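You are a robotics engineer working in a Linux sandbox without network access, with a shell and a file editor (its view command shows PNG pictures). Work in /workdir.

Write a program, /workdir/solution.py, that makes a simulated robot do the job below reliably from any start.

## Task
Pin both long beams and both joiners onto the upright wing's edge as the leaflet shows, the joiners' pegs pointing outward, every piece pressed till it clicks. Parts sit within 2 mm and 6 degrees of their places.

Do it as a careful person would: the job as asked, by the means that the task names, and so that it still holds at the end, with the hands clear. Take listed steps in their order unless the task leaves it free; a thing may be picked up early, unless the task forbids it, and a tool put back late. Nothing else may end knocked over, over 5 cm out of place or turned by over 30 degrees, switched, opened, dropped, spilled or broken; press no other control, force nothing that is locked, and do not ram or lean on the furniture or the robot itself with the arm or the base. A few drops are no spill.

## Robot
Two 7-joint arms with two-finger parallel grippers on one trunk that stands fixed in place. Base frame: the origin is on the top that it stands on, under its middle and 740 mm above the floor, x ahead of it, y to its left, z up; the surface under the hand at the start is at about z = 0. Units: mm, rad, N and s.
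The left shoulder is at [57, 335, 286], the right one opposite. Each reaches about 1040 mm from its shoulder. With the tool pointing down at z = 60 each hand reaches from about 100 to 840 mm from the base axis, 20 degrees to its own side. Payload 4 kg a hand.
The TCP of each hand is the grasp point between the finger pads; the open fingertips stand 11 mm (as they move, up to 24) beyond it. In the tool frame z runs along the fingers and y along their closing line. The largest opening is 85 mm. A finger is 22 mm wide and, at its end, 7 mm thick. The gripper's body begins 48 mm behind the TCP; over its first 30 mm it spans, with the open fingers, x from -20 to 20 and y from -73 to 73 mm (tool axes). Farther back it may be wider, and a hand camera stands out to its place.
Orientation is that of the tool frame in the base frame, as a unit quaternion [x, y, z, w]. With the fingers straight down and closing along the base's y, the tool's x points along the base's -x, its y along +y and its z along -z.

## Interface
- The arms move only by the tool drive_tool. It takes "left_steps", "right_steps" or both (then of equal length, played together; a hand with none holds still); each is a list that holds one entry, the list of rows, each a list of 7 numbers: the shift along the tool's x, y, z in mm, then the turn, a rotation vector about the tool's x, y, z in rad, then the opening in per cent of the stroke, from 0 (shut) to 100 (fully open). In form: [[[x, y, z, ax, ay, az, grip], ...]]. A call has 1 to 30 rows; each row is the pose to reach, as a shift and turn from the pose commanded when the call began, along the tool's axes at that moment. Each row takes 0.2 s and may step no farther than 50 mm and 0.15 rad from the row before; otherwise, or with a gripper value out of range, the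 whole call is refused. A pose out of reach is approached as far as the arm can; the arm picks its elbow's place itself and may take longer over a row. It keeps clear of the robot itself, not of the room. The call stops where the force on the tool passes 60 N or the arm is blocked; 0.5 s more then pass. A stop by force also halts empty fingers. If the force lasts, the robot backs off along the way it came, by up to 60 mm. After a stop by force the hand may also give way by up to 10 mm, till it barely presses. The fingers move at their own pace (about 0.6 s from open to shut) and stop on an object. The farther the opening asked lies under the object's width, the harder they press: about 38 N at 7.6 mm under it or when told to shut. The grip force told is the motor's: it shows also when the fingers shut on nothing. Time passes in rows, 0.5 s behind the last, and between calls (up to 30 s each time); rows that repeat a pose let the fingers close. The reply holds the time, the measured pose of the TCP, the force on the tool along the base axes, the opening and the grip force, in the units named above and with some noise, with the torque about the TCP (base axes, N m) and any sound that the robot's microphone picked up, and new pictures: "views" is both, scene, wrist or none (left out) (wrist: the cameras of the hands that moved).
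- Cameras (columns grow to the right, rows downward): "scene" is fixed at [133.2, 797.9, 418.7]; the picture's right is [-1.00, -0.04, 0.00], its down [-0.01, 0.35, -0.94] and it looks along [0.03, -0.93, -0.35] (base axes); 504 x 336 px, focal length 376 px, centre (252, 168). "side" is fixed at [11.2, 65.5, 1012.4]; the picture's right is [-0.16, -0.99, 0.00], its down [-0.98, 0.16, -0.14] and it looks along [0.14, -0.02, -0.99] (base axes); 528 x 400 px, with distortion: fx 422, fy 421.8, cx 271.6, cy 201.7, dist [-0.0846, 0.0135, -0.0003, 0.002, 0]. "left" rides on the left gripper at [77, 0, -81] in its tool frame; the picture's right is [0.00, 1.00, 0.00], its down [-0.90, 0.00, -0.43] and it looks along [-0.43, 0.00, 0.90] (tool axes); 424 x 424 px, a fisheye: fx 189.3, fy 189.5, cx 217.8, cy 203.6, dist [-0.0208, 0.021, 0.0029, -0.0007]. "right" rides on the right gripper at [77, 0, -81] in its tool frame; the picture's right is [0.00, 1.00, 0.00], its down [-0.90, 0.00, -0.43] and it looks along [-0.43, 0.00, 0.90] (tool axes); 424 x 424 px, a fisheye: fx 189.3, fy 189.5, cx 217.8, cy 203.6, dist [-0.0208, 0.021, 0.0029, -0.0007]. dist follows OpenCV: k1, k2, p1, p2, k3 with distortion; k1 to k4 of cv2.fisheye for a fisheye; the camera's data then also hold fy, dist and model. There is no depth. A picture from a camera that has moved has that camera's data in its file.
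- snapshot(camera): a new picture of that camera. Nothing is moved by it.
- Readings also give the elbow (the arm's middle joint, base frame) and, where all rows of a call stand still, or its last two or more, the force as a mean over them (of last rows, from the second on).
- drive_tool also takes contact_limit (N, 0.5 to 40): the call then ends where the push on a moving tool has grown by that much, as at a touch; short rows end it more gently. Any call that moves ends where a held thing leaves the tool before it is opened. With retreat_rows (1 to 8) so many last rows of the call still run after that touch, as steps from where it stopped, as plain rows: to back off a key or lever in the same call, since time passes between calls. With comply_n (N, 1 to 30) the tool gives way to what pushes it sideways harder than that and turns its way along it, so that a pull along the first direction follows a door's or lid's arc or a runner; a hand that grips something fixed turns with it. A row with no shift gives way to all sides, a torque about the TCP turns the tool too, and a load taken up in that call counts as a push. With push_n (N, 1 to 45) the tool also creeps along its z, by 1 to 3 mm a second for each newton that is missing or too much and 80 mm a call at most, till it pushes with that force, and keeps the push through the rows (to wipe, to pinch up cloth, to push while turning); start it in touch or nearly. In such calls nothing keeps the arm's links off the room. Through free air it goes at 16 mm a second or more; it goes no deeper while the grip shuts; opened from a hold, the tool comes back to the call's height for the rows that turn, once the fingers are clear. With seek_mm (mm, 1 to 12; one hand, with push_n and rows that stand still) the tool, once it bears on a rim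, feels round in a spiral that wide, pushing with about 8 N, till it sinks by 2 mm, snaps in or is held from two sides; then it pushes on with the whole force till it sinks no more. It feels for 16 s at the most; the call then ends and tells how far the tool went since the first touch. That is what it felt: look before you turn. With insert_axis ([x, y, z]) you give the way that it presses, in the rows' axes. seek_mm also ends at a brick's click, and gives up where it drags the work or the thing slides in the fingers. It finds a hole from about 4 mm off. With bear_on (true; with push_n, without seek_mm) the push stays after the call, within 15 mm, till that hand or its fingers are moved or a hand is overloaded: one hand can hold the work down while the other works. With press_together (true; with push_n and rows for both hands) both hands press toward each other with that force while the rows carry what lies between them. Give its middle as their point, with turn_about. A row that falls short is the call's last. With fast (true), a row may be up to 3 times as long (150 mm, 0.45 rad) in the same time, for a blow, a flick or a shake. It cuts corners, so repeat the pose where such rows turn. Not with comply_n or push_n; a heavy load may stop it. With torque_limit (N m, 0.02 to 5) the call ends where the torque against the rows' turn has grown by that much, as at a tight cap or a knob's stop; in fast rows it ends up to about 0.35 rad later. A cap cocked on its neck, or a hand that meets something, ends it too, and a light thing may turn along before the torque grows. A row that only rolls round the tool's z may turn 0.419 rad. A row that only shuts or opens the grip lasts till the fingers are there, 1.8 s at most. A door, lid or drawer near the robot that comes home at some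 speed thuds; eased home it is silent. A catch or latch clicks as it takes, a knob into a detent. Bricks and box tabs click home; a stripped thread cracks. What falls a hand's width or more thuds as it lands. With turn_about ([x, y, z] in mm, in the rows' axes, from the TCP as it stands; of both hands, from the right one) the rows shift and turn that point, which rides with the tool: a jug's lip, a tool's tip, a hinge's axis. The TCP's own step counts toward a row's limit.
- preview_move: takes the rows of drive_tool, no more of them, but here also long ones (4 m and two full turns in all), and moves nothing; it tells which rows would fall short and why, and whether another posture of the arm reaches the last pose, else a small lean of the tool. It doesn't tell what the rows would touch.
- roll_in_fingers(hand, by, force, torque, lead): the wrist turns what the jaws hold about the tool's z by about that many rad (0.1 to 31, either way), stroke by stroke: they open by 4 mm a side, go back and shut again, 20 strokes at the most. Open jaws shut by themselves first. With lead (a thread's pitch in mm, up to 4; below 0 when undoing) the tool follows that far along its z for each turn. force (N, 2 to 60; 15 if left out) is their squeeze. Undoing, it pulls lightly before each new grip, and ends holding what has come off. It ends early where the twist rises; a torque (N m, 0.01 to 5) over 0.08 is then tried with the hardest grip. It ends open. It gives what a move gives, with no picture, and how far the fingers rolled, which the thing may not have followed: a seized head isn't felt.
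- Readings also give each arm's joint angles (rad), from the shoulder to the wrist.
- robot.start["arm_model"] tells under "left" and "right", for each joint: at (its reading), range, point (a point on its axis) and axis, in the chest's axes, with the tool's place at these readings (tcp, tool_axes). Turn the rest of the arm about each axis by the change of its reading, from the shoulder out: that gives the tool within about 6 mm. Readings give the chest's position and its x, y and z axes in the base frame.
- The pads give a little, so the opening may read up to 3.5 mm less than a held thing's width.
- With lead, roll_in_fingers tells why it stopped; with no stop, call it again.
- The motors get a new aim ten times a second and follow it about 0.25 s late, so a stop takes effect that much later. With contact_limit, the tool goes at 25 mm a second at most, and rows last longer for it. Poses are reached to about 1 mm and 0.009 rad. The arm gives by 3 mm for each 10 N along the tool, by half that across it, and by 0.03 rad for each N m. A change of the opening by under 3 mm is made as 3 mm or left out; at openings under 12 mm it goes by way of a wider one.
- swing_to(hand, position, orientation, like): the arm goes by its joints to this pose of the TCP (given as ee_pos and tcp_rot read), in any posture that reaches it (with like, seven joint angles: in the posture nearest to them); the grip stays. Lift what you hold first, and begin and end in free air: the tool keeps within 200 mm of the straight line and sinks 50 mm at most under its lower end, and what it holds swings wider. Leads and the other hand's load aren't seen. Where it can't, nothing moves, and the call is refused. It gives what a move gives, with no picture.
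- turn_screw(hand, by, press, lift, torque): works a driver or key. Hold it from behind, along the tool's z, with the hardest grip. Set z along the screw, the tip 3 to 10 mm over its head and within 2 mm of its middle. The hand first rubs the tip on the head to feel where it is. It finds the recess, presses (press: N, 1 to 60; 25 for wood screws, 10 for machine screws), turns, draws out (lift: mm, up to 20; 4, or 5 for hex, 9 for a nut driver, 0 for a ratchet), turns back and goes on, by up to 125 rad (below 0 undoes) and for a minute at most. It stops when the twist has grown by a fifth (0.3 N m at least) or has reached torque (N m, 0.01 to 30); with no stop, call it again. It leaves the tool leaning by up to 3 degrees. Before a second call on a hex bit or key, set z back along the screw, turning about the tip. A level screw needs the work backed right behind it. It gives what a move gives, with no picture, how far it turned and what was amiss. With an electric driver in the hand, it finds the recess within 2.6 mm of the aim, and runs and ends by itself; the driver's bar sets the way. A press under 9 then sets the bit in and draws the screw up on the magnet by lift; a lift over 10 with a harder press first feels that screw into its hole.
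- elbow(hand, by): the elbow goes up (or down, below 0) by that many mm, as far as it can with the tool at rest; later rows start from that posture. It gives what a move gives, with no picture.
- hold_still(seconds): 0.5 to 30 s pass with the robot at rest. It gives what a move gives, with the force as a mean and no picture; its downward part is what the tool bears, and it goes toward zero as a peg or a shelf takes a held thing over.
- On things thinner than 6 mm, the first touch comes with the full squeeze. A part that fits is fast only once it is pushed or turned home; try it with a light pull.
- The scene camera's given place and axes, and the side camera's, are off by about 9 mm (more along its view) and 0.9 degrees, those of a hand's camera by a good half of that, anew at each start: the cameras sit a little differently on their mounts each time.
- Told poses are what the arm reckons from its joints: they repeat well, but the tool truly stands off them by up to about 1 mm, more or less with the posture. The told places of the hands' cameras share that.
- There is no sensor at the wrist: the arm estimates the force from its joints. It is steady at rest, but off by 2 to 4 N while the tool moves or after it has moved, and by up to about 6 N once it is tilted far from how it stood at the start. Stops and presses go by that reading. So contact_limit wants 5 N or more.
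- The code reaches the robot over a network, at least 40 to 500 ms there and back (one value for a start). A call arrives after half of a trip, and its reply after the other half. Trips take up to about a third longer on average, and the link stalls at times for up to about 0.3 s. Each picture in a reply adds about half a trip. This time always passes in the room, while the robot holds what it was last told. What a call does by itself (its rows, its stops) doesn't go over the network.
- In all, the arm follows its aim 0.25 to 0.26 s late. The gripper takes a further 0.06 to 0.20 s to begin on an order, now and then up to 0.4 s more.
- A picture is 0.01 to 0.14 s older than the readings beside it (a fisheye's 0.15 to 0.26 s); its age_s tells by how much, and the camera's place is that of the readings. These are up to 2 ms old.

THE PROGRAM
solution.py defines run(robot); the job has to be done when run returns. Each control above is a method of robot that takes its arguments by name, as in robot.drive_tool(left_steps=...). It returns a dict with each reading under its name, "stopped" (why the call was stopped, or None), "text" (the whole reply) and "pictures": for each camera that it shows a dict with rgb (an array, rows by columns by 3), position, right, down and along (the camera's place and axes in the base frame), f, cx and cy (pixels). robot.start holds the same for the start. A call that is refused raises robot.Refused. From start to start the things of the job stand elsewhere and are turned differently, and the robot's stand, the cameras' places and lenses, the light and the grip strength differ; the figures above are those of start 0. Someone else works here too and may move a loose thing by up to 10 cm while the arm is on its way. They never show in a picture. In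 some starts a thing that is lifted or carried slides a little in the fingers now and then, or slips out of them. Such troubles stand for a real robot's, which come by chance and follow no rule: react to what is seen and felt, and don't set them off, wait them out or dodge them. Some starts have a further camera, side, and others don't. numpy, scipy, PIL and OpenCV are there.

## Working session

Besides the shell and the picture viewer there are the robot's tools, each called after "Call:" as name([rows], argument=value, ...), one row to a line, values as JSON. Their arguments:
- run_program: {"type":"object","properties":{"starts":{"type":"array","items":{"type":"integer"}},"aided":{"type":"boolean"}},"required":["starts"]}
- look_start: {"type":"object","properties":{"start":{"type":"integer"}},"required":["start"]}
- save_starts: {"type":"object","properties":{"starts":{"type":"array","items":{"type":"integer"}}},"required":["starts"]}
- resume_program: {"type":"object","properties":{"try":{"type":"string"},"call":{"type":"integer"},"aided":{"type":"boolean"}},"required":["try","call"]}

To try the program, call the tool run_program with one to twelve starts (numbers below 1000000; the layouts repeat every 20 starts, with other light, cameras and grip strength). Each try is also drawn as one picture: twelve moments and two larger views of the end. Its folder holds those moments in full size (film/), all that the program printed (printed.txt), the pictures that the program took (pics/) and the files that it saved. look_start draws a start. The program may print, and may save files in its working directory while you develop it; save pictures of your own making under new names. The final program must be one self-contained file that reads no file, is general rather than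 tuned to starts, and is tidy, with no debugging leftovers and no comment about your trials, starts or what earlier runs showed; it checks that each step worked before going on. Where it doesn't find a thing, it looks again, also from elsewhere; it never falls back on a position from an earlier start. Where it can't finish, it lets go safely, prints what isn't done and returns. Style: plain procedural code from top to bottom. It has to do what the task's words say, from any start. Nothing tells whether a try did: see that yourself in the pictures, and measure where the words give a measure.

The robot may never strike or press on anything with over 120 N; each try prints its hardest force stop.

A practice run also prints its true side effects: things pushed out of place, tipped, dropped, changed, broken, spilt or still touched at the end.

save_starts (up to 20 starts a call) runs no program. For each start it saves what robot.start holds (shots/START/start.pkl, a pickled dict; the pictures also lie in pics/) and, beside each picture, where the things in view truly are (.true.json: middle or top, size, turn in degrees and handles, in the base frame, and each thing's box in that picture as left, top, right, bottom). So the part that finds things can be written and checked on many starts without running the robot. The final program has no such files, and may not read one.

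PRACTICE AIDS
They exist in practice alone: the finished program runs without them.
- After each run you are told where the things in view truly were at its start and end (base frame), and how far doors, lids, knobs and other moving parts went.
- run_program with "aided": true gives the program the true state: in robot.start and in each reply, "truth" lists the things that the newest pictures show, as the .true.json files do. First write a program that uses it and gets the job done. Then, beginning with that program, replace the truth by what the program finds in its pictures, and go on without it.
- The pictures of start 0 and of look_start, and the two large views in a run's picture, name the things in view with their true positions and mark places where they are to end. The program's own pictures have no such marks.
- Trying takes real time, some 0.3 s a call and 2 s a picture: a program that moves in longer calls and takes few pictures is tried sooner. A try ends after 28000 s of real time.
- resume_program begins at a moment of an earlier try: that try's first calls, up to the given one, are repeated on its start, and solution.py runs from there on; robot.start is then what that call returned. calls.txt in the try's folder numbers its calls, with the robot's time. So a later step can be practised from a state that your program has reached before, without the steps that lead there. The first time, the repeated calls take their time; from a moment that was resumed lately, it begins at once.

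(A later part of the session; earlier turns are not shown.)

View /workdir/tmp/a.png

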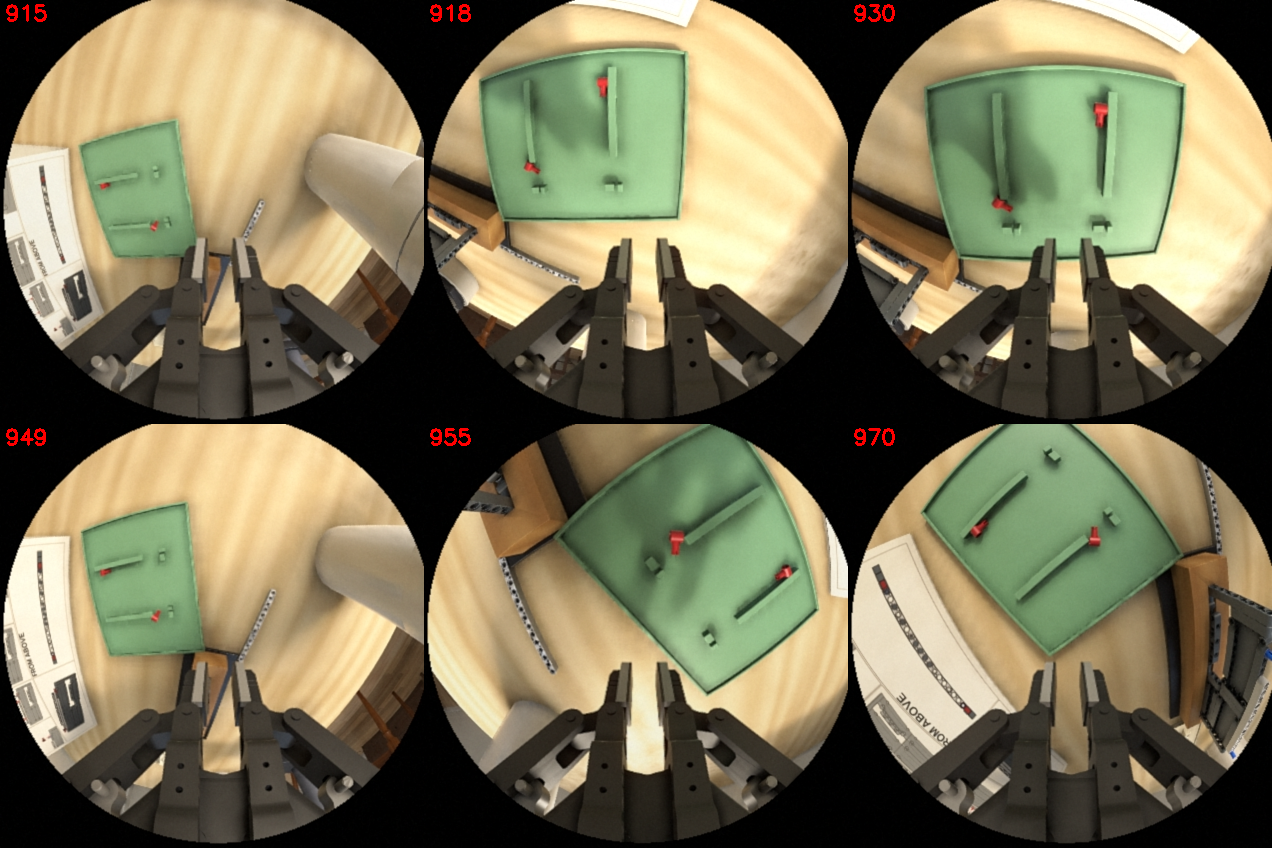

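```bash
cd /workdir; cat src/p0.py src/p1.py src/p2.py
```

```text
"""Pins two beams and two joiners onto the upright wing's edge.

The right hand gathers the pins and passes each to the left hand, which holds it along its fingers.
The left hand sets all the parts. Everything is measured with the two hand cameras.
"""
from itertools import islice, product

import cv2
import numpy as np
from scipy.optimize import least_squares
from scipy.spatial.transform import Rotation
from scipy.special import expit

UP = np.array([0., 0., 1.])
TIP = 24.3                  # the nearly shut fingertips stand this far beyond the TCP
HANDS = ('left', 'right')
PARK = np.array([-0.8, 0.1, 0., 1.6, 0., 1.44, 0.])     # joint angles of an arm that waits
READY = np.array([0.7, 0.2, 0., 1.6, 0., 1.34, 0.])     # and of one that is about to work
NO_LOAD = np.zeros((0, 3))

S = {}                      # the robot, its last reply, and what has been measured so far


class Trouble(Exception):
    """A step cannot be done."""


# ---------------------------------------------------------------- geometry and arm model

def unit(v):
    v = np.asarray(v, float)
    return v / np.linalg.norm(v)


def heading(degrees):
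    return np.array([np.cos(np.radians(degrees)), np.sin(np.radians(degrees)), 0.])


def azimuth(v):
    return np.degrees(np.arctan2(v[1], v[0]))


def turn(w):
    return cv2.Rodrigues(np.asarray(w, float))[0]


def rotvec(R):
    return Rotation.from_matrix(R).as_rotvec()


def frame(z, x):
    z = unit(z)
    x = unit(x - z * (np.asarray(x) @ z))
    return np.column_stack([x, np.cross(z, x), z])


def facing(side, pitch=0., roll=0.):
    """The tool pointing down, its camera toward the azimuth `side`. A positive pitch raises the camera."""
    return frame(-UP, heading(side)) @ turn([0, np.radians(pitch), 0]) @ turn([np.radians(roll), 0, 0])


def arm_model(start, hand):
    m = start['arm_model'][hand]
    C, c = np.array(start['chest axes']).T, np.array(start['chest position'])
    return dict(at=np.array(m['at']), limit=np.array(m['range']), point=np.array(m['point']) @ C.T + c,
                axis=np.array([unit(C @ a) for a in m['axis']]), tcp=C @ m['tcp'] + c,
                R=Rotation.from_matrix(C @ np.array(m['tool_axes']).T).as_matrix())


def forward(hand, q):
    """The tool's pose at these joint angles, and each joint's point and axis."""
    arm = S['arm'][hand]
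    R, t, points, axes = np.eye(3), np.zeros(3), [], []
    for point, axis, angle in zip(arm['point'], arm['axis'], q - arm['at']):
        points.append(R @ point + t)
        axes.append(R @ axis)
        R = R @ turn(axis * angle)
        t = points[-1] - R @ point
    return R @ arm['tcp'] + t, R @ arm['R'], np.array(points), np.array(axes)


def inverse(hand, p, R, q, free=(0, 1, 2, 3, 4, 5, 6), rounds=15):
    """The joint angles nearest to q that reach the pose, or None."""
    q, free = np.array(q, float), list(free)
    for _ in range(rounds):
        P, Q, points, axes = forward(hand, q)
        e = np.r_[(p - P) / 300, cv2.Rodrigues(R @ Q.T)[0].ravel()]
        if e @ e < 1e-6:
            return q
        J = np.vstack([np.cross(axes, P - points).T / 300, axes.T])[:, free]
        step = J.T @ np.linalg.solve(J @ J.T + (1e-4 + 0.02 * e @ e) * np.eye(6), e)
        q[free] += step * min(1, 0.6 / np.abs(step).max())
    return None


def room(hand, q):
    """How far the joints are from their stops, and the wrist from lying straight."""
    limit = S['arm'][hand]['limit']
    return min((q - limit[:, 0]).min(), (limit[:, 1] - q).min(), abs(q[5]) - 0.3)


def posture(hand, p, R):
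    """The joint angles that reach the pose with the elbow on top, or None."""
    shoulder = S['arm'][hand]['point'][1]
    wrist = p - 309 * R[:, 2] - shoulder
    if not 250 < np.linalg.norm(wrist) < 722:
        return None
    side = np.sign(shoulder[1])
    q = np.array([side * -np.arctan2(wrist[1], wrist[0]), 0.5, 0, 1.5, 0, 1.1, 0])
    T = forward(hand, q)[1].T @ R
    q[6] = np.arctan2(T[1, 0], T[0, 0]) * np.sign(S['arm'][hand]['axis'][6] @ S['arm'][hand]['R'][:, 2])
    q = inverse(hand, p, R, q, free=(0, 1, 3, 4, 5, 6), rounds=30)
    if q is None:
        return None
    q = (q + np.pi) % (2 * np.pi) - np.pi
    return q if room(hand, q) > 0.04 and q[5] > 0 else None


# ---------------------------------------------------------------- moving

def pose(hand):
    reply = S['reply']
    return np.array(reply[hand + '_ee_pos'], float), Rotation.from_quat(reply[hand + '_tcp_rot']).as_matrix()


def joints(hand):
    return np.array(S['reply'][hand + '_joint angles'], float)


def width(hand):
    return S['reply'][hand + '_gripper_width']


def holds(hand):
    return S['grip'][hand] == 0 and width(hand) > 1.2


def force(hand):
    return np.array(S['reply'][hand + '_wrist_force'], float)


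def note(reply):
    """Keeps the robot's newest reply, and counts the clicks that it heard."""
    S['reply'] = reply
    S['clicks'] += sum(line.count('snap') for line in reply['text'].split('\n') if line.startswith('heard'))
    if 'left the tool' in (reply['stopped'] or ''):
        S['aim'] = {hand: pose(hand) for hand in HANDS}
        raise Trouble('a part has slipped from the fingers')


def begin(robot):
    S.clear()
    S.update(robot=robot, reply=robot.start, arm={h: arm_model(robot.start, h) for h in HANDS})
    S['aim'] = {h: pose(h) for h in HANDS}
    S['grip'] = {h: min(100., width(h) / 0.85) for h in HANDS}
    S['mount'] = {h: np.zeros(6) for h in HANDS}
    S['load'] = {h: NO_LOAD for h in HANDS}
    S.update(eye={}, place={}, loose=[], seen=[], clicks=0, bumps=0, tips=0, attempt=0, done=[])


def path(p0, R0, p1, R1, step=45., laps=0):
    """Poses on the straight way between two poses; laps are whole extra turns about the tool's z."""
    lean = np.cross(R0[:, 2], R1[:, 2])
    lean *= np.arctan2(np.linalg.norm(lean), R0[:, 2] @ R1[:, 2]) / (np.linalg.norm(lean) + 1e-12)
    T = (turn(lean) @ R0).T @ R1
    twist = np.arctan2(T[1, 0], T[0, 0]) + 2 * np.pi * laps
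    n = int(np.ceil(max(1, np.linalg.norm(p1 - p0) / step, np.hypot(np.linalg.norm(lean), twist) / 0.135)))
    return [(p0 + (p1 - p0) * t, turn(lean * t) @ R0 @ turn(UP * twist * t)) for t in np.arange(1, n + 1) / n]


def drive(hand, poses, opening=None, rest=1, **options):
    """Plays these poses with the fingers set to `opening` mm. Tells whether nothing stopped the hand."""
    if opening is not None:
        S['grip'][hand] = min(100., opening / 0.85)
    if opening:
        S['load'][hand] = NO_LOAD
    poses = poses + poses[-1:] * rest
    while poses:
        count = len(poses) if len(poses) <= 22 else 18
        part, poses = poses[:count], poses[count:]
        p0, R0 = S['aim'][hand]
        rows = [np.r_[R0.T @ (p - p0), rotvec(R0.T @ R), S['grip'][hand]].tolist() for p, R in part]
        note(S['robot'].drive_tool(**{hand + '_steps': [rows]}, **options))
        S['aim'][hand] = part[-1]
        S['bumps'] += any(word in (S['reply']['stopped'] or '') for word in ('passed its limit', 'blocked'))
        if S['bumps'] > 2:
            S['aim'][hand], S['bumps'] = pose(hand), 0
            raise Trouble('the %s arm keeps meeting something' % hand)
        if S['reply']['stopped'] or 'short' in S['reply']['text']:
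            S['aim'][hand] = pose(hand)
            return False
    return True


def retake_aim(hand):
    """In free air the tool stands where it was sent: corrects the reckoning of the commanded pose."""
    (p0, R0), (p, R) = S['aim'][hand], pose(hand)
    share = 1. if np.linalg.norm(p - p0) > 1.5 else 0.25
    S['aim'][hand] = p0 + share * (p - p0), turn(share * rotvec(R @ R0.T)) @ R0


def move(hand, p=None, R=None, opening=None, step=45., rest=1, **options):
    """A straight move."""
    p0, R0 = S['aim'][hand]
    p, R = p0 if p is None else np.asarray(p, float), R0 if R is None else R
    return drive(hand, path(p0, R0, p, R, step), opening, rest, **options)


def shift(hand, by, **options):
    return move(hand, S['aim'][hand][0] + by, **options)


def set_fingers(hand, opening):
    return move(hand, opening=opening, rest=3)


def swing(hand, q, splits=2):
    """Goes to these joint angles, in parts if the robot finds no way at once."""
    p, R = forward(hand, q)[:2]
    try:
        note(S['robot'].swing_to(hand=hand, position=p.tolist(), like=q.tolist(),
                                 orientation=Rotation.from_matrix(R).as_quat().tolist()))
    except S['robot'].Refused:
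        return splits > 0 and swing(hand, (joints(hand) + q) / 2, splits - 1) and swing(hand, q, splits - 1)
    S['aim'][hand] = pose(hand)
    return not S['reply']['stopped']


def least_room(hand, poses):
    """The least room that the joints, and the elbow over the table, keep while the tool follows these poses."""
    q, least = joints(hand), np.inf
    for p, R in poses:
        q = inverse(hand, p, R, q)
        if q is None:
            return -9.
        least = min(least, room(hand, q), (forward(hand, q)[2][3, 2] - 300) / 500)
    return least


def way(hand, p0, R0, p, R, then=()):
    """A straight move with the wrist turning the way that its joint allows: the room that it leaves, and its poses."""
    ways = []
    for laps in (0, 1, -1):
        poses = path(p0, R0, p, R, 35., laps)
        ways.append((least_room(hand, [*poses, *then]) - 0.001 * abs(laps), poses))
        if ways[-1][0] > 0.08:
            break
    return max(ways, key=lambda way: way[0])


def travel(hand, p, R, opening=None, poses=None):
    """Goes straight through free air. Tells whether it arrived."""
    for attempt in range(3):
        arrived = drive(hand, poses if poses and not attempt else way(hand, *S['aim'][hand], p, R)[1], opening)
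        here, there = pose(hand)
        if np.linalg.norm(force(hand)) > 13 and np.linalg.norm(here - S['aim'][hand][0]) > 1.5:
            move(hand, here + 8 * unit(force(hand)))        # it leans on something: backs off
            retake_aim(hand)
            break
        retake_aim(hand)
        if np.linalg.norm(here - p) < 1.5 and np.linalg.norm(rotvec(there @ R.T)) < 0.02:
            return True
        if S['reply']['stopped']:
            break
        if not arrived:
            level_elbow(hand)
    return False


def level_elbow(hand):
    """Brings an elbow that has drifted aside back on top, with the tool at rest."""
    q = posture(hand, *S['aim'][hand])
    drop = 0. if q is None else forward(hand, q)[2][3, 2] - forward(hand, joints(hand))[2][3, 2]
    if drop > 30:
        dbg('elbow', round(drop), joints(hand).round(1))
        note(S['robot'].elbow(hand=hand, by=float(drop)))
        retake_aim(hand)


# ---------------------------------------------------------------- cameras

CAMERA = np.array([77., 0., -81.5])     # a hand's camera in its tool frame
PIXELS = np.dstack(np.meshgrid(np.arange(424), np.arange(424)))


def view_of(picture, mount):
    """A picture with its camera's place and axes, corrected by the mount's measured error."""
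    R = np.column_stack([picture['right'], picture['down'], picture['along']])
    return dict(picture, R=R @ turn(mount[3:]), p=picture['position'] + R @ mount[:3])


def wait(seconds):
    note(S['robot'].hold_still(seconds=seconds))


def look(hand):
    """A picture from the hand's camera once the arm has settled, placed by the tool's own reading."""
    wait(1.)
    p, R = pose(hand)
    reply = S['robot'].snapshot(camera=hand)
    dbg_truth(reply)
    picture = dict(reply['pictures'][hand], position=p + R @ CAMERA, clear=clear_part(width(hand)), tool=(p, R))
    return view_of(picture, S['mount'][hand])


def seen_from(view, origin, axes):
    """The view in other axes."""
    return dict(view, p=axes.T @ (view['p'] - origin), R=axes.T @ view['R'])


def project(view, P):
    d = (P - view['p']) @ view['R']
    r = np.hypot(d[..., 0], d[..., 1]) + 1e-9
    t = np.arctan2(r, d[..., 2])
    scale = t * np.polyval([*view['dist'][::-1], 1], t * t) / r
    return d[..., :2] * scale[..., None] * [view['f'], view['fy']] + [view['cx'], view['cy']]


def rays(view, pixels):
    u = (np.asarray(pixels, float) - [view['cx'], view['cy']]) / [view['f'], view['fy']]
    r = np.linalg.norm(u, axis=-1, keepdims=True) + 1e-9
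    table = np.linspace(0, 1.5, 600)
    t = np.interp(r, table * np.polyval([*view['dist'][::-1], 1], table * table), table)
    return np.concatenate([u / r * np.sin(t), np.cos(t)], -1) @ view['R'].T


def on_level(view, pixels, z):
    d = rays(view, pixels)
    return view['p'] + d * (z - view['p'][2]) / np.minimum(d[..., 2:], -1e-3)


def clear_part(opening):
    """The pixels of a hand camera that show neither the lens's rim nor the own fingers."""
    col, row = PIXELS[..., 0], PIXELS[..., 1]
    return (np.hypot(col - 212, row - 212) < 198) & (row < 222 + np.maximum(0, np.abs(col - 214) - 60 - opening) * 0.5)


def resample(view, P, image=None):
    q = project(view, P).astype(np.float32)
    return cv2.remap(view['rgb'] if image is None else image, q[..., 0], q[..., 1], cv2.INTER_CUBIC if image is None else cv2.INTER_LINEAR)


def track(first, other, corners):
    """Where the corners of the first view lie in the other one; NaN where they are lost."""
    rough = lambda pixels: first['p'] + 300 * rays(first, pixels)
    grey = lambda rgb: cv2.cvtColor(rgb, cv2.COLOR_RGB2GRAY).astype(np.float32)
    flat = lambda g: np.clip(128 + 150 * (g - cv2.GaussianBlur(g, (0, 0), 6)) / (cv2.GaussianBlur(g, (0, 0), 6) + 30), 0, 255).astype(np.uint8)
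    a, b = flat(grey(first['rgb'])), flat(grey(resample(other, rough(PIXELS))))
    options = dict(winSize=(11, 11), maxLevel=2, criteria=(3, 40, 0.005))
    there, found, _ = cv2.calcOpticalFlowPyrLK(a, b, corners, None, **options)
    back, refound, _ = cv2.calcOpticalFlowPyrLK(b, a, there, None, **options)
    pixels = project(other, rough(there))
    col, row = np.clip(np.round(pixels), 0, 423).astype(int).T
    good = (found & refound).ravel().astype(bool) & (np.linalg.norm(back - corners, axis=1) < 0.2) & clear_part(85)[row, col]
    for i in np.flatnonzero(good):
        patches = [cv2.getRectSubPix(image, (11, 11), tuple(map(float, at[i]))) for image, at in ((a, corners), (b, there))]
        good[i] = cv2.matchTemplate(*patches, cv2.TM_CCOEFF_NORMED)[0, 0] > 0.9
    pixels[~good] = np.nan
    return pixels


def fit_mount(pictures):
    """Bundle adjustment: the shift and turn of the camera on its mount that make these pictures agree."""
    views = [view_of(picture, np.zeros(6)) for picture in pictures]
    pixels, owner = [], []
    for i, first in enumerate(views):
        grey = cv2.cvtColor(first['rgb'], cv2.COLOR_RGB2GRAY)
        corners = cv2.goodFeaturesToTrack(grey, 200, 0.005, 6, mask=clear_part(85).astype(np.uint8), blockSize=5)[:, 0]
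        pixels.append([np.nan * corners if other is first else track(first, other, corners) for other in views])
        owner.append(np.c_[np.full(len(corners), i), rays(first, corners) @ first['R']])
    pixels, owner = np.concatenate(pixels, 1), np.concatenate(owner)
    seen, anchor, ray = ~np.isnan(pixels[..., 0]), owner[:, 0].astype(int), owner[:, 1:]
    pixels = np.nan_to_num(pixels)

    def misses(mount, nearness):
        fitted = [view_of(picture, mount) for picture in pictures]
        p, R = (np.array([view[key] for view in fitted])[anchor] for key in 'pR')
        points = p + np.einsum('nij,nj->ni', R, ray) * 300 / nearness[:, None]
        return np.array([project(view, points) for view in fitted]) - pixels

    mount, nearness = np.zeros(6), np.ones(len(ray))
    size = np.array([5, 5, 5, .008, .008, .008])
    for scale in np.geomspace(10, 0.3, 25):
        miss = misses(mount, nearness)
        w = seen / (1 + (miss ** 2).sum(2) / scale ** 2) ** 2
        J = np.stack([(misses(mount + d, nearness) - miss) * 1e3 for d in np.diag(size * 1e-3)], -1)
        K = (misses(mount, nearness + 1e-4) - miss) * 1e4
        KK = np.einsum('vn,vnk,vnk->n', w, K, K) + 0.1
        KJ, Km = np.einsum('vn,vnk,vnki->ni', w, K, J), np.einsum('vn,vnk,vnk->n', w, K, miss)
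        A = np.einsum('vn,vnki,vnkj->ij', w, J, J) - (KJ / KK[:, None]).T @ KJ + np.eye(6)
        b = np.einsum('vn,vnki,vnk->i', w, J, miss) - KJ.T @ (Km / KK) + mount / size
        step = -np.linalg.solve(A, b)
        mount, nearness = mount + step * size, np.clip(nearness - (Km + KJ @ step) / KK, 0.03, 6)
    return mount


def calibrate(hand):
    """Measures how the hand's camera sits on its mount. Gives the views taken on the way."""
    sign = 1 if hand == 'left' else -1
    pictures = []
    for side, pitch, roll, offset in ((-90, 0, 0, (20, -25, 0)), (-90, 20, 15, (-15, 10, 15)), (-40, 25, -15, (25, 20, 10)),
                                      (0, 0, 0, (0, 0, -10)), (0, -15, 20, (-25, -30, 0)), (40, 25, 10, (20, 35, 15)),
                                      (90, 20, -15, (-20, 15, 10)), (90, 0, 0, (25, -20, 0))):
        R = facing(sign * (side - 60), pitch, sign * roll)
        travel(hand, (np.array([245., -50, 260]) + offset) * [1, sign, 1] - R @ CAMERA, R, 85)
        pictures.append(look(hand))
    S['mount'][hand] = fit_mount(pictures)
    views = [view_of(picture, S['mount'][hand]) for picture in pictures]
    S['eye'][hand] = seen_from(views[-1], *views[-1]['tool'])['p']
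    return views
```

```bash
cd /workdir; cat src/p3.py src/p4.py
```

```text
# ---------------------------------------------------------------- finding things of known shape

WING_TOP = 102.
PITCH = 8.                  # from hole to hole, and the height of a beam or joiner
WING_HOLES = [*range(0, 7), *range(11, 18)]


def darkness(rgb):
    return -np.log(rgb.mean(-1) + 25)


def blueness(rgb):
    return np.log((rgb[..., 2] + 20) / (rgb[..., 0] + 20))


def coolness(rgb):
    return -np.log(rgb[..., 0] + 25)


def paleness(rgb):
    return 0.4 * np.log(rgb.min(-1) + 25)


def redness(rgb):
    return (rgb[..., 0] - rgb[..., 1]) / (rgb[..., 1].mean() + 30)


def greenness(rgb):
    return np.log((rgb[..., 1] + 20) / (rgb[..., 0] + 20))


def deep_red(rgb):
    return np.clip(-greenness(rgb), 0.2, 0.55)


def level_picture(views, centre, half, res):
    """The mean of the views as seen from above on the level of `centre`, the points shown, and which are seen."""
    x, y = (np.arange(-round(h / res), round(h / res) + 1) * res for h in half)
    P = centre + np.stack(np.broadcast_arrays(x[:, None], y[None], 0.), -1)
    seen = np.array([resample(view, P, view['clear'].astype(np.float32)) > 0.99 for view in views])
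    total = sum(resample(view, P) * s[..., None].astype(np.float32) for view, s in zip(views, seen))
    return (total / np.maximum(seen.sum(0), 1)[..., None]).astype(np.float32), P, seen.any(0)


def match(views, shade, pattern, size, centre, reach, yaws, res):
    """Where, within `reach` of `centre` and on its level, the pattern fits best: its origin, its yaw and the correlation.

    pattern(a, b), or each of several, gives the expected shade and its weight at a mm along and b mm across;
    `size` bounds a and b."""
    half = np.max([np.abs([heading(yaw)[:2], heading(yaw + 90)[:2]]).T @ size for yaw in yaws], 0)
    half, reach = np.ceil(half / res) * res, np.ceil(np.ones(2) * reach / res) * res
    rgb, P, seen = level_picture(views, centre, half + reach, res)
    image, seen = shade(rgb), seen.astype(np.float32)
    image = ((image - image.mean()) * seen).astype(np.float32)
    x, y = (np.arange(-round(h / res), round(h / res) + 1) * res for h in half)
    best = centre, yaws[0], -1.
    for yaw, draw in product(yaws, np.atleast_1d(pattern)):
        c, s = heading(yaw)[:2]
        value, weight = (np.float32(m) for m in draw(x[:, None] * c + y * s, y * c - x[:, None] * s))
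        value = cv2.GaussianBlur(value, (0, 0), max(0.7, 0.4 / res))
        value -= (value * weight).sum() / weight.sum()
        summed = lambda picture, power: cv2.matchTemplate(picture, weight * value ** power, cv2.TM_CCORR)
        count, mean = summed(seen, 0) + 1e-3, summed(image, 0)
        spread = np.maximum(summed(image ** 2, 0) - mean ** 2 / count, 0) + count * 0.03 ** 2
        score = (summed(image, 1) - mean * summed(seen, 1) / count) / np.sqrt(spread * (weight * value ** 2).sum())
        i, j = np.unravel_index(score.argmax(), score.shape)
        if score[i, j] > best[2]:
            best = centre + [i * res - reach[0], j * res - reach[1], 0], yaw, score[i, j]
    return best


def about(yaw, spread, step):
    return yaw + np.arange(-spread, spread + step / 2, step)


def hole_row(holes, middle, mirrored=()):
    """The pattern of a row of holes with small triangles between them, about hole number `middle`."""
    def pattern(a, b):
        k = a / PITCH + middle
        near, gap = np.round(k), np.floor(k)
        r = np.hypot((k - near) * PITCH, b)
        side = np.where((gap % 2 == 0) != np.isin(gap, mirrored), b, -b)
        triangle = (side < 3.1) & (np.abs(k - gap - 0.5) * PITCH < (side - 1) * 0.65)
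        triangle &= np.isin(gap, holes) & np.isin(gap + 1, holes)
        return 0.5 * (r < 2.4) + 0.25 * (r < 3.1) + triangle, np.isin(near, holes) & (np.abs(b) < 3.5)
    return pattern


def beam_top(a, b):
    beyond = np.hypot(np.maximum(np.abs(a) - 56, 0), b) > 3.7
    return np.where(beyond, 0.4, hole_row(range(15), 7)(a, b)[0]), (np.abs(a) < 72) & (np.abs(b) < 3.5)


BEAM_FACES = beam_top, lambda a, b: beam_top(a, -b)


def joiner_top(a, b):
    r = np.hypot(a, b)
    return (r > 2.3) & ((r < 3.8) | (a > 0) & (a < 12) & (np.abs(b) < 2.4)), (a > -6) & (a < 14.5) & (np.abs(b) < 6)


def joiner_side(a, b):
    return (np.abs(a) < 3.7) & (np.abs(b) < 4) | (a > 0) & (a < 12) & (np.abs(b) < 2.4), joiner_top(a, b)[1]


def peg_end(a, b):
    return (a < 0) & (np.abs(b) < 2.4), (a > -5) & (a < 3) & (np.abs(b) < 4.5)


def bar(length, breadth, margin):
    return lambda a, b: (np.hypot(np.maximum(np.abs(a) - (length - breadth) / 2, 0), b) < breadth / 2,
                         (np.abs(a) < length / 2 + margin) & (np.abs(b) < breadth / 2 + margin))


def leaflet_foot(a, b):
    return (np.abs(a) < 210) & (b > 0), (np.abs(a) < 250) & (np.abs(b) < 20)


def tray_outline(a, b):
    beyond = np.maximum(np.abs(a) - 95, np.abs(b) - 75)
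    return beyond < 0, np.abs(beyond) < 7


def rack_holes(a, b):
    holes = [(-51, -24), (-17, -24), (17, -24), (51, -24), (-25, 24), (25, 24)]
    return np.min([np.hypot(a - x, b - y) for x, y in holes], 0) < 2.5, (np.abs(np.abs(b) - 24) < 4.5) & (np.abs(a) < 60)


# ---------------------------------------------------------------- what stands on the table

def rim(length, breadth, thickness):
    """The blocks of a tray's rim, from its inner face outward."""
    t = thickness / 2
    return [block for s in (1, -1) for block in ((0, s * (breadth - 3 + t), length - 3 + 2 * t, t, 9), (s * (length - 3 + t), 0, t, breadth, 9))]


BLOCKS = {      # each block: its middle along and across the thing, half its length and breadth, its top
    'wing': [(4, 0, 116, 38, 8), (4, 0, 111.5, 23, 38), (4, 0, 92, 5, 119)],
    'pin tray': [(0, 0, 85, 60, 5), *rim(85, 60, 3), (0, 24, 62, 5, 19), (0, -24, 62, 5, 19)],
    'beam tray': [(0, 0, 95, 75, 4.5), *rim(95, 75, 3), (36, 22, 3, 36, 12), (-36, 22, 3, 36, 12), (35, -40, 7, 3, 12), (-35, -40, 7, 3, 12)]}
TRAYS = {       # the shade that shows each, its pattern, the size and the level of that
    'pin tray': (darkness, rack_holes, (61, 29), 19.), 'beam tray': (greenness, tray_outline, (102, 82), 9.)}
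WALL = 670.                 # the hands stay on this side of it, in x
COLUMNS = [(57, 335, 62), (57, -335, 62), (0, 0, 50)]       # the robot's own: x, y, radius


def local(place, P):
    """Points in the axes of a thing that stands at this place: along and across."""
    origin, yaw = place
    return (P - origin) @ heading(yaw), (P - origin) @ heading(yaw + 90)


def blocks(P, loose=True):
    """For each block of the things found so far: how far these points lie beside it, and its top."""
    for place, parts in [(S['place'][name], BLOCKS[name]) for name in BLOCKS if name in S['place']] + S['loose'] * loose:
        a, b = local(place, P)
        for a0, b0, length, breadth, top in parts:
            yield np.maximum(np.abs(a - a0) - length, np.abs(b - b0) - breadth), top


def clearance(P, loose=True):
    """How far each point is, sideways, from the nearest thing that rises above it."""
    z = P[..., 2]
    a, b = local(S['place']['leaflet'], P)
    gap = np.where(z < 0, -99, np.where(z < 280, np.maximum(np.abs(a) - 218, 0.46 * np.maximum(z, 6) - 0.87 * b - 4), 999))
    gap = np.minimum(gap, WALL - P[..., 0])
    for x, y, radius in COLUMNS:
        gap = np.minimum(gap, np.hypot(P[..., 0] - x, P[..., 1] - y) - radius)
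    for beside, top in blocks(P, loose):
        gap = np.where(z < top, np.minimum(gap, beside), gap)
    return gap


def ground(P):
    """The height of what lies under these points."""
    return np.max([top * (beside < 0) for beside, top in blocks(P, False)], 0)


def fence(P):
    """For a point within a tray, blocks that keep the fingers from reaching over its rim."""
    return [(S['place'][name], rim(*BLOCKS[name][0][2:4], 50)) for name in TRAYS
            if name in S['place'] and (np.abs(local(S['place'][name], P)) < np.array(BLOCKS[name][0][2:4]) - 3).all()]


def grain(P):
    """The yaw of the thing nearest to this point."""
    return min(S['place'].values(), key=lambda place: np.linalg.norm(place[0] - P))[1]


def in_sight(eye, P):
    """Whether nothing stands between the eye and each of these points."""
    return clearance(P[..., None, :] + np.geomspace(0.02, 1, 40)[:, None] * (eye - P)[..., None, :]).min(-1) > -0.5


def uncovered(view):
    """The view without the parts where the wing, the leaflet or the robot hide the table."""
    free = in_sight(view['p'], on_level(view, PIXELS[2::4, 2::4], 40.)).astype(np.uint8)
    return dict(view, clear=view['clear'] & (cv2.resize(cv2.erode(free, None), (424, 424)) > 0))


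# ---------------------------------------------------------------- moving among them

def finger_points(opening, shut):
    """Points around the ends of the fingers and the way that they sweep as they close to `shut`."""
    points = []
    for up, thickness in ((0, 7), (3.5, 9.2), (7, 11.5), (14, 12.5), (32, 13)):
        across = np.linspace(shut / 2, opening / 2 + thickness, 9 if up < 14 else 5)
        rim = [(x, y) for x in np.linspace(-11, 11, 9) for y in across[[0, -1]]] + [(x, y) for x in (-11, 11) for y in across[1:-1]]
        points += [(x, side * y, TIP - up) for x, y in rim for side in (1, -1)]
    return np.array(points)


def body_points(opening):
    """Points around the gripper's links, its body, the wrist and what stands out from that."""
    points = [(x, y, z) for z, half, share in ((-18, 28, 0.5), (-34, 40, 0.4), (-48, 51, 0.3), (-60, 62, 0.15), (-75, 58, 0.15))
              for x in (-19, 0, 19) for y in np.linspace(-1, 1, 11) * (half + share * opening)]
    for z, radius in ((-75, 40), (-105, 40), (-140, 42), (-180, 45), (-230, 50), (-290, 58), (-340, 58)):
        points += [radius * heading(a) + UP * z for a in range(0, 360, 20)]
    points += [CAMERA + (x, y, z) for x in (-20, 0, 20) for y in (-18, 0, 18) for z in (-25, 18)]
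    points += [(x, y * half, z) for x, half, z in ((-56, 19, -78), (-56, 19, -118), (90, 45, -130)) for y in (-1, 0, 1)]
    return np.array(points, float)


def is_free(points, p, R, margin):
    return clearance(p + points @ R.T - UP * margin).min() > margin


def hand_points(hand, opening=None):
    """The outline of a hand with what it holds."""
    opening = max(width(hand), opening or 0)
    return np.r_[finger_points(opening, 0)[::3], body_points(opening), S['load'][hand] if holds(hand) else NO_LOAD]


def go(hand, p, R, opening=None, detours=2):
    """Up, across and down to a pose, as high as the things in between make it needful. Tells whether it arrived."""
    level_elbow(hand)
    (p0, R0), points = S['aim'][hand], hand_points(hand, opening)
    for height in (0, 65, 110, 152, 190, 260, 350):
        a, b = (np.r_[at[:2], max(at[2], height)] for at in (p0, p))
        least, poses = way(hand, a, R0, b, R, [(p, R)])
        if all(is_free(points, at, axes, 5) for at, axes in [(a, R0)] + poses):
            break
    else:                   # turns the hand where there is more room, and comes in from there
        vias = sorted(p + 60 * UP + [90 * heading(a) for a in range(0, 360, 30)], key=lambda via: -clearance(via + points @ R.T).min())
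        return bool(detours) and is_free(points, p, R, 5) and go(hand, vias[0], R, opening, detours - 1) and go(hand, p, R, opening, 0)
    if detours and least < 0.02 and posture(hand, p, R) is not None:
        dbg('reseat', round(least, 2), joints(hand).round(1), posture(hand, p, R).round(1), holds(hand))
        return reseat(hand, p, R, points) and go(hand, p, R, opening, 0)
    if a[2] > p0[2] and not move(hand, a):
        return False
    return travel(hand, b, R, opening, poses) and (b[2] == p[2] or travel(hand, p, R))


def reseat(hand, p, R, points):
    """Swings toward a pose to which the straight way would end at a joint's stop or with the elbow down."""
    p0, R0 = S['aim'][hand]
    for height in (90, 150, 210):
        a, b = (np.r_[at[:2], max(at[2], height)] for at in (p0, p))
        start, goal = inverse(hand, a, R0, joints(hand)), posture(hand, b, R)
        if start is not None and goal is not None and np.abs(goal - start)[:3].max() < 1.6:
            if all(is_free(points, *forward(hand, q)[:2], 25) for q in np.linspace(start, goal, 24)):
                dbg('low swing', height)
                if move(hand, a) and swing(hand, goal, 0):
                    return True
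                break
    rise(hand)
    return swing(hand, np.r_[READY[:6], posture(hand, p, R)[6]])


def rise(hand):
    """Takes the hand upright to where it is clear of everything on the table."""
    (p, R), hub = S['aim'][hand], forward(hand, READY)[0]
    move(hand, np.r_[p[:2], max(p[2], 120)])
    for place in (p, (p + hub) / 2, hub):
        if go(hand, np.r_[place[:2], 360], facing(azimuth(R[:, 0])), detours=0):
            break


def look_at(hand, target, offset, pitch=0., side=None, opening=None):
    """A view of the target from `offset` (toward the camera's side, aside, up), with the hand turned as there is room."""
    side = azimuth(S['aim'][hand][1][:, 0]) if side is None else side
    points, tries = hand_points(hand, opening), 0
    for higher in (0, 30, 70):
        for turned in side + np.array(sorted(range(-165, 181, 15), key=abs)):
            R = facing(turned, pitch)
            eye = target + offset[0] * heading(turned) + offset[1] * heading(turned + 90) + (offset[2] + higher) * UP
            p = eye - R @ S['eye'][hand]
            if tries < 4 and is_free(points, p, R, 6) and posture(hand, p, R) is not None:
                tries += 1
                if go(hand, p, R, opening):
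                    return look(hand)
    return None


def overviews(hand, first, opening=None):
    """Views from above: at the places given first, then all over the table, the nearest first."""
    rest = [np.array([x, y, 0.]) for x, reach in ((150, 170), (330, 340)) for y in range(-reach, reach + 1, 170)]
    rest += [np.array([260., y, 0]) for y in (-420, 420)]
    for place in first + sorted(rest, key=lambda place: np.linalg.norm(place - first[0])):
        view = look_at(hand, place * [1, 1, 0], (0, 0, 230), side=azimuth(place - S['arm'][hand]['point'][1]), opening=opening)
        if view is not None:
            yield view


def step_aside(hand):
    """Takes the hand out of the other one's way."""
    if np.abs(joints(hand) - PARK).max() > 0.3:
        rise(hand)
        if not swing(hand, PARK):
            raise Trouble('the %s arm cannot get out of the way' % hand)


def call(hand):
    """Makes this the hand that works over the table."""
    step_aside(HANDS[hand == 'left'])
    if np.abs(joints(hand) - PARK).max() < 0.3 and not swing(hand, READY + [0, 0, 0, 0, 0, 0, 1.5 if hand == 'left' else -1.5]):
        raise Trouble('the %s arm cannot get to the work' % hand)


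# ---------------------------------------------------------------- seeing pins

LENGTH = {'long': 24., 'short': 16., 'joiner': 16., 'beam': 119.}
THICKNESS = {'long': 4.8, 'short': 4.8, 'joiner': 7.6}
STANDS_OUT = {'long': 11., 'short': 6.}      # of the right hand's fingers
RADIUS = 2.4
STANCES = ((5., False), (12., False), (12., True), (22., False), (22., True), (41., False))    # its height; on end or not


def pin_shade(view, distance):
    """Two pictures in one: how much each pixel stands out from the ground as a pin would, and how blue it is.

    Whatever is dark over more than a pin's breadth, or its length, counts as ground."""
    rgb = view['rgb'].astype(np.float32)
    wide, long = int(5.5 * view['f'] / distance) + 1, int(17 * view['f'] / distance) + 1
    probes = [cv2.getStructuringElement(cv2.MORPH_ELLIPSE, (2 * wide + 1, 2 * wide + 1))]
    for angle in np.arange(0, 180, 11.25):
        probes.append(np.zeros((2 * long + 1, 2 * long + 1), np.uint8))
        probes[-1][tuple(long + np.round(np.outer(heading(angle)[:2], np.arange(-long, long + 1))).astype(int))] = 1
    red = cv2.GaussianBlur(view['rgb'][..., 0], (0, 0), 0.8)
    around = np.min([cv2.morphologyEx(red, cv2.MORPH_CLOSE, probe) for probe in probes], 0) + np.float32(5)
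    blue = blueness(rgb)
    return np.dstack([np.maximum(1 - (rgb[..., 0] + 5) / around, np.minimum(1.5 * blue - 0.3, 0.75)), blue])


def spot_pins(view):
    """What may be pins lying within sight: for each its contrast, its kind and its rough place."""
    shade = pin_shade(view, view['p'][2])
    P = on_level(view, PIXELS, 5.)
    area = np.abs(np.cross(np.gradient(P, axis=0), np.gradient(P, axis=1))[..., 2])
    sight = view['clear'] & (np.linalg.norm(P - view['p'], axis=-1) < 1.45 * view['p'][2])
    spots = []
    for kind, coloured in (('long', shade[..., 1] > 0.4), ('short', shade[..., 1] <= 0.25)):
        count, labels = cv2.connectedComponents(((shade[..., 0] > 0.42) & coloured & sight).astype(np.uint8))
        for label in range(1, count):
            blob = labels == label
            if 25 < area[blob].sum() < 400:
                middle = P[blob].mean(0)
                if in_sight(view['p'], on_level(view, PIXELS[blob].mean(0), 42.)):
                    spots.append((np.percentile(shade[blob][:, 0], 75), kind, middle))
    return spots


def correlation(a, b):
    return np.mean((a - a.mean()) * (b - b.mean())) / (a.std() * b.std() + 1e-6)


def beside_axis(view, d, middle, axis):
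    """For rays d from the camera: how far they pass beside the axis, where along it, and the cosine between them."""
    normal = np.cross(d, axis)
    sine2 = (normal ** 2).sum(-1)
    offset = view['p'] - middle
    return normal @ offset / np.sqrt(sine2), (offset @ axis - (d @ offset) * (d @ axis)) / sine2, d @ axis


def fit_cylinder(views, shades, length, middle, axis, firmness):
    """Fits the outline of a pin, starting from this middle and axis, which weigh as much as `firmness` says.

    Gives the middle, the axis and the correlation with the pictures."""
    patches = []
    for view, shade in zip(views, shades):
        d = rays(view, PIXELS)
        across, along, _ = beside_axis(view, d, middle, axis)
        inside = (np.abs(across) < 6) & (np.abs(along) < length / 2 + 4) & view['clear']
        inside[inside] = in_sight(view['p'], on_level(view, PIXELS[inside], max(middle[2] + 1, 6)))
        patches.append((view, d[inside], shade[inside]))
    if sum(len(d) for _, d, _ in patches) < 100 * len(views):
        return middle, axis, 0.

    def drawn(x):
        outlines = []
        for view, d, _ in patches:
            across, along, cosine = beside_axis(view, d, middle + x[:3], unit(axis + x[3:] / 10))
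            end = (length / 2 - np.abs(along)) * np.sqrt(np.maximum(1 - cosine ** 2, 0)) + np.abs(cosine) * np.sqrt(np.maximum(RADIUS ** 2 - across ** 2, 0))
            outlines.append(expit((RADIUS - np.abs(across)) / 0.35) * expit(end / 0.35))
        return np.concatenate(outlines)

    seen = np.concatenate([shade for _, _, shade in patches])
    x = least_squares(lambda x: np.r_[drawn(x) - seen, x * firmness], np.zeros(6), loss='soft_l1', f_scale=0.25).x
    return middle + x[:3], unit(axis + x[3:] / 10), correlation(drawn(x), seen)


def pin_cover(shade, kind):
    """How much of each pixel a pin of this kind covers."""
    near_blue = cv2.dilate(shade[..., 1], cv2.getStructuringElement(cv2.MORPH_CROSS, (3, 3)))
    colour = np.minimum(shade[..., 1] + 0.2, 2 * near_blue - 0.4) if kind == 'long' else 0.7 - shade[..., 1]
    return np.clip((shade[..., 0] - 0.1) / 0.65, 0, 1) * np.clip(colour / 0.4, 0, 1)


def fit_pin(views, kind, near, stances=STANCES):
    """The pin of this kind that lies or stands near that place: its middle, its axis and how well it fits."""
    covers = [pin_cover(pin_shade(view, np.linalg.norm(view['p'] - near)), kind) for view in views]
    marked = [dict(view, rgb=np.dstack([cover] * 3)) for view, cover in zip(views, covers)]
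    best = near, UP, 0.
    for z, stands in stances:
        pattern = bar(4.8 if stands else LENGTH[kind], 4.8, 3)
        middle, yaw, _ = match(marked, lambda m: m[..., 0], pattern, (15, 6), np.r_[near[:2], z], 6 + 0.6 * z, np.arange(0, 180, 10), 0.5)
        axis = UP if stands else heading(yaw)
        for _ in range(2):
            middle, axis, score = fit_cylinder(views, covers, LENGTH[kind], middle, axis, 0.02)
        if score > best[2] + 0.03:
            best = middle, axis, score
        if score > 0.9:
            break
    return best


def collar_side(view, middle, axis):
    """By how many mm the long pin's outline bulges more on the side that the axis points to than on the other."""
    cover = np.clip(blueness(view['rgb'].astype(np.float32)) / 0.5, 0, 1)
    for _ in range(2):
        middle, axis, score = fit_cylinder([view], [cover], 24., middle, axis, 0.5)
    along, across = np.arange(-80, 81) * 0.1, np.arange(91) * 0.05
    outline = 0.
    for outward in np.array([[1], [-1]]) * unit(np.cross(axis, view['p'] - middle)):
        red = resample(view, middle + along[:, None, None] * axis + across[:, None] * outward, np.log(view['rgb'][..., 0] + np.float32(40)))
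        slope = np.maximum(np.gradient(cv2.GaussianBlur(red, (0, 0), 1.5), axis=1), 0)
        edge = 36 + np.median(slope, 0)[36:66].argmax()
        band = slope[:, edge - 10:edge + 22] ** 2 + 1e-9
        outline = outline + band @ across[:32] / band.sum(1)
    bell = lambda at, size: np.exp(-0.5 * ((along - at) / size) ** 2) / size / np.sqrt(2 * np.pi) / 10
    bulge = lambda at: max(outline @ (bell(at + d, 0.4) - bell(at + d, 1.3)) for d in (-0.6, -0.3, 0, 0.3, 0.6))
    return np.clip(bulge(4) - bulge(-4), -0.25, 0.25) * (score > 0.8)
```

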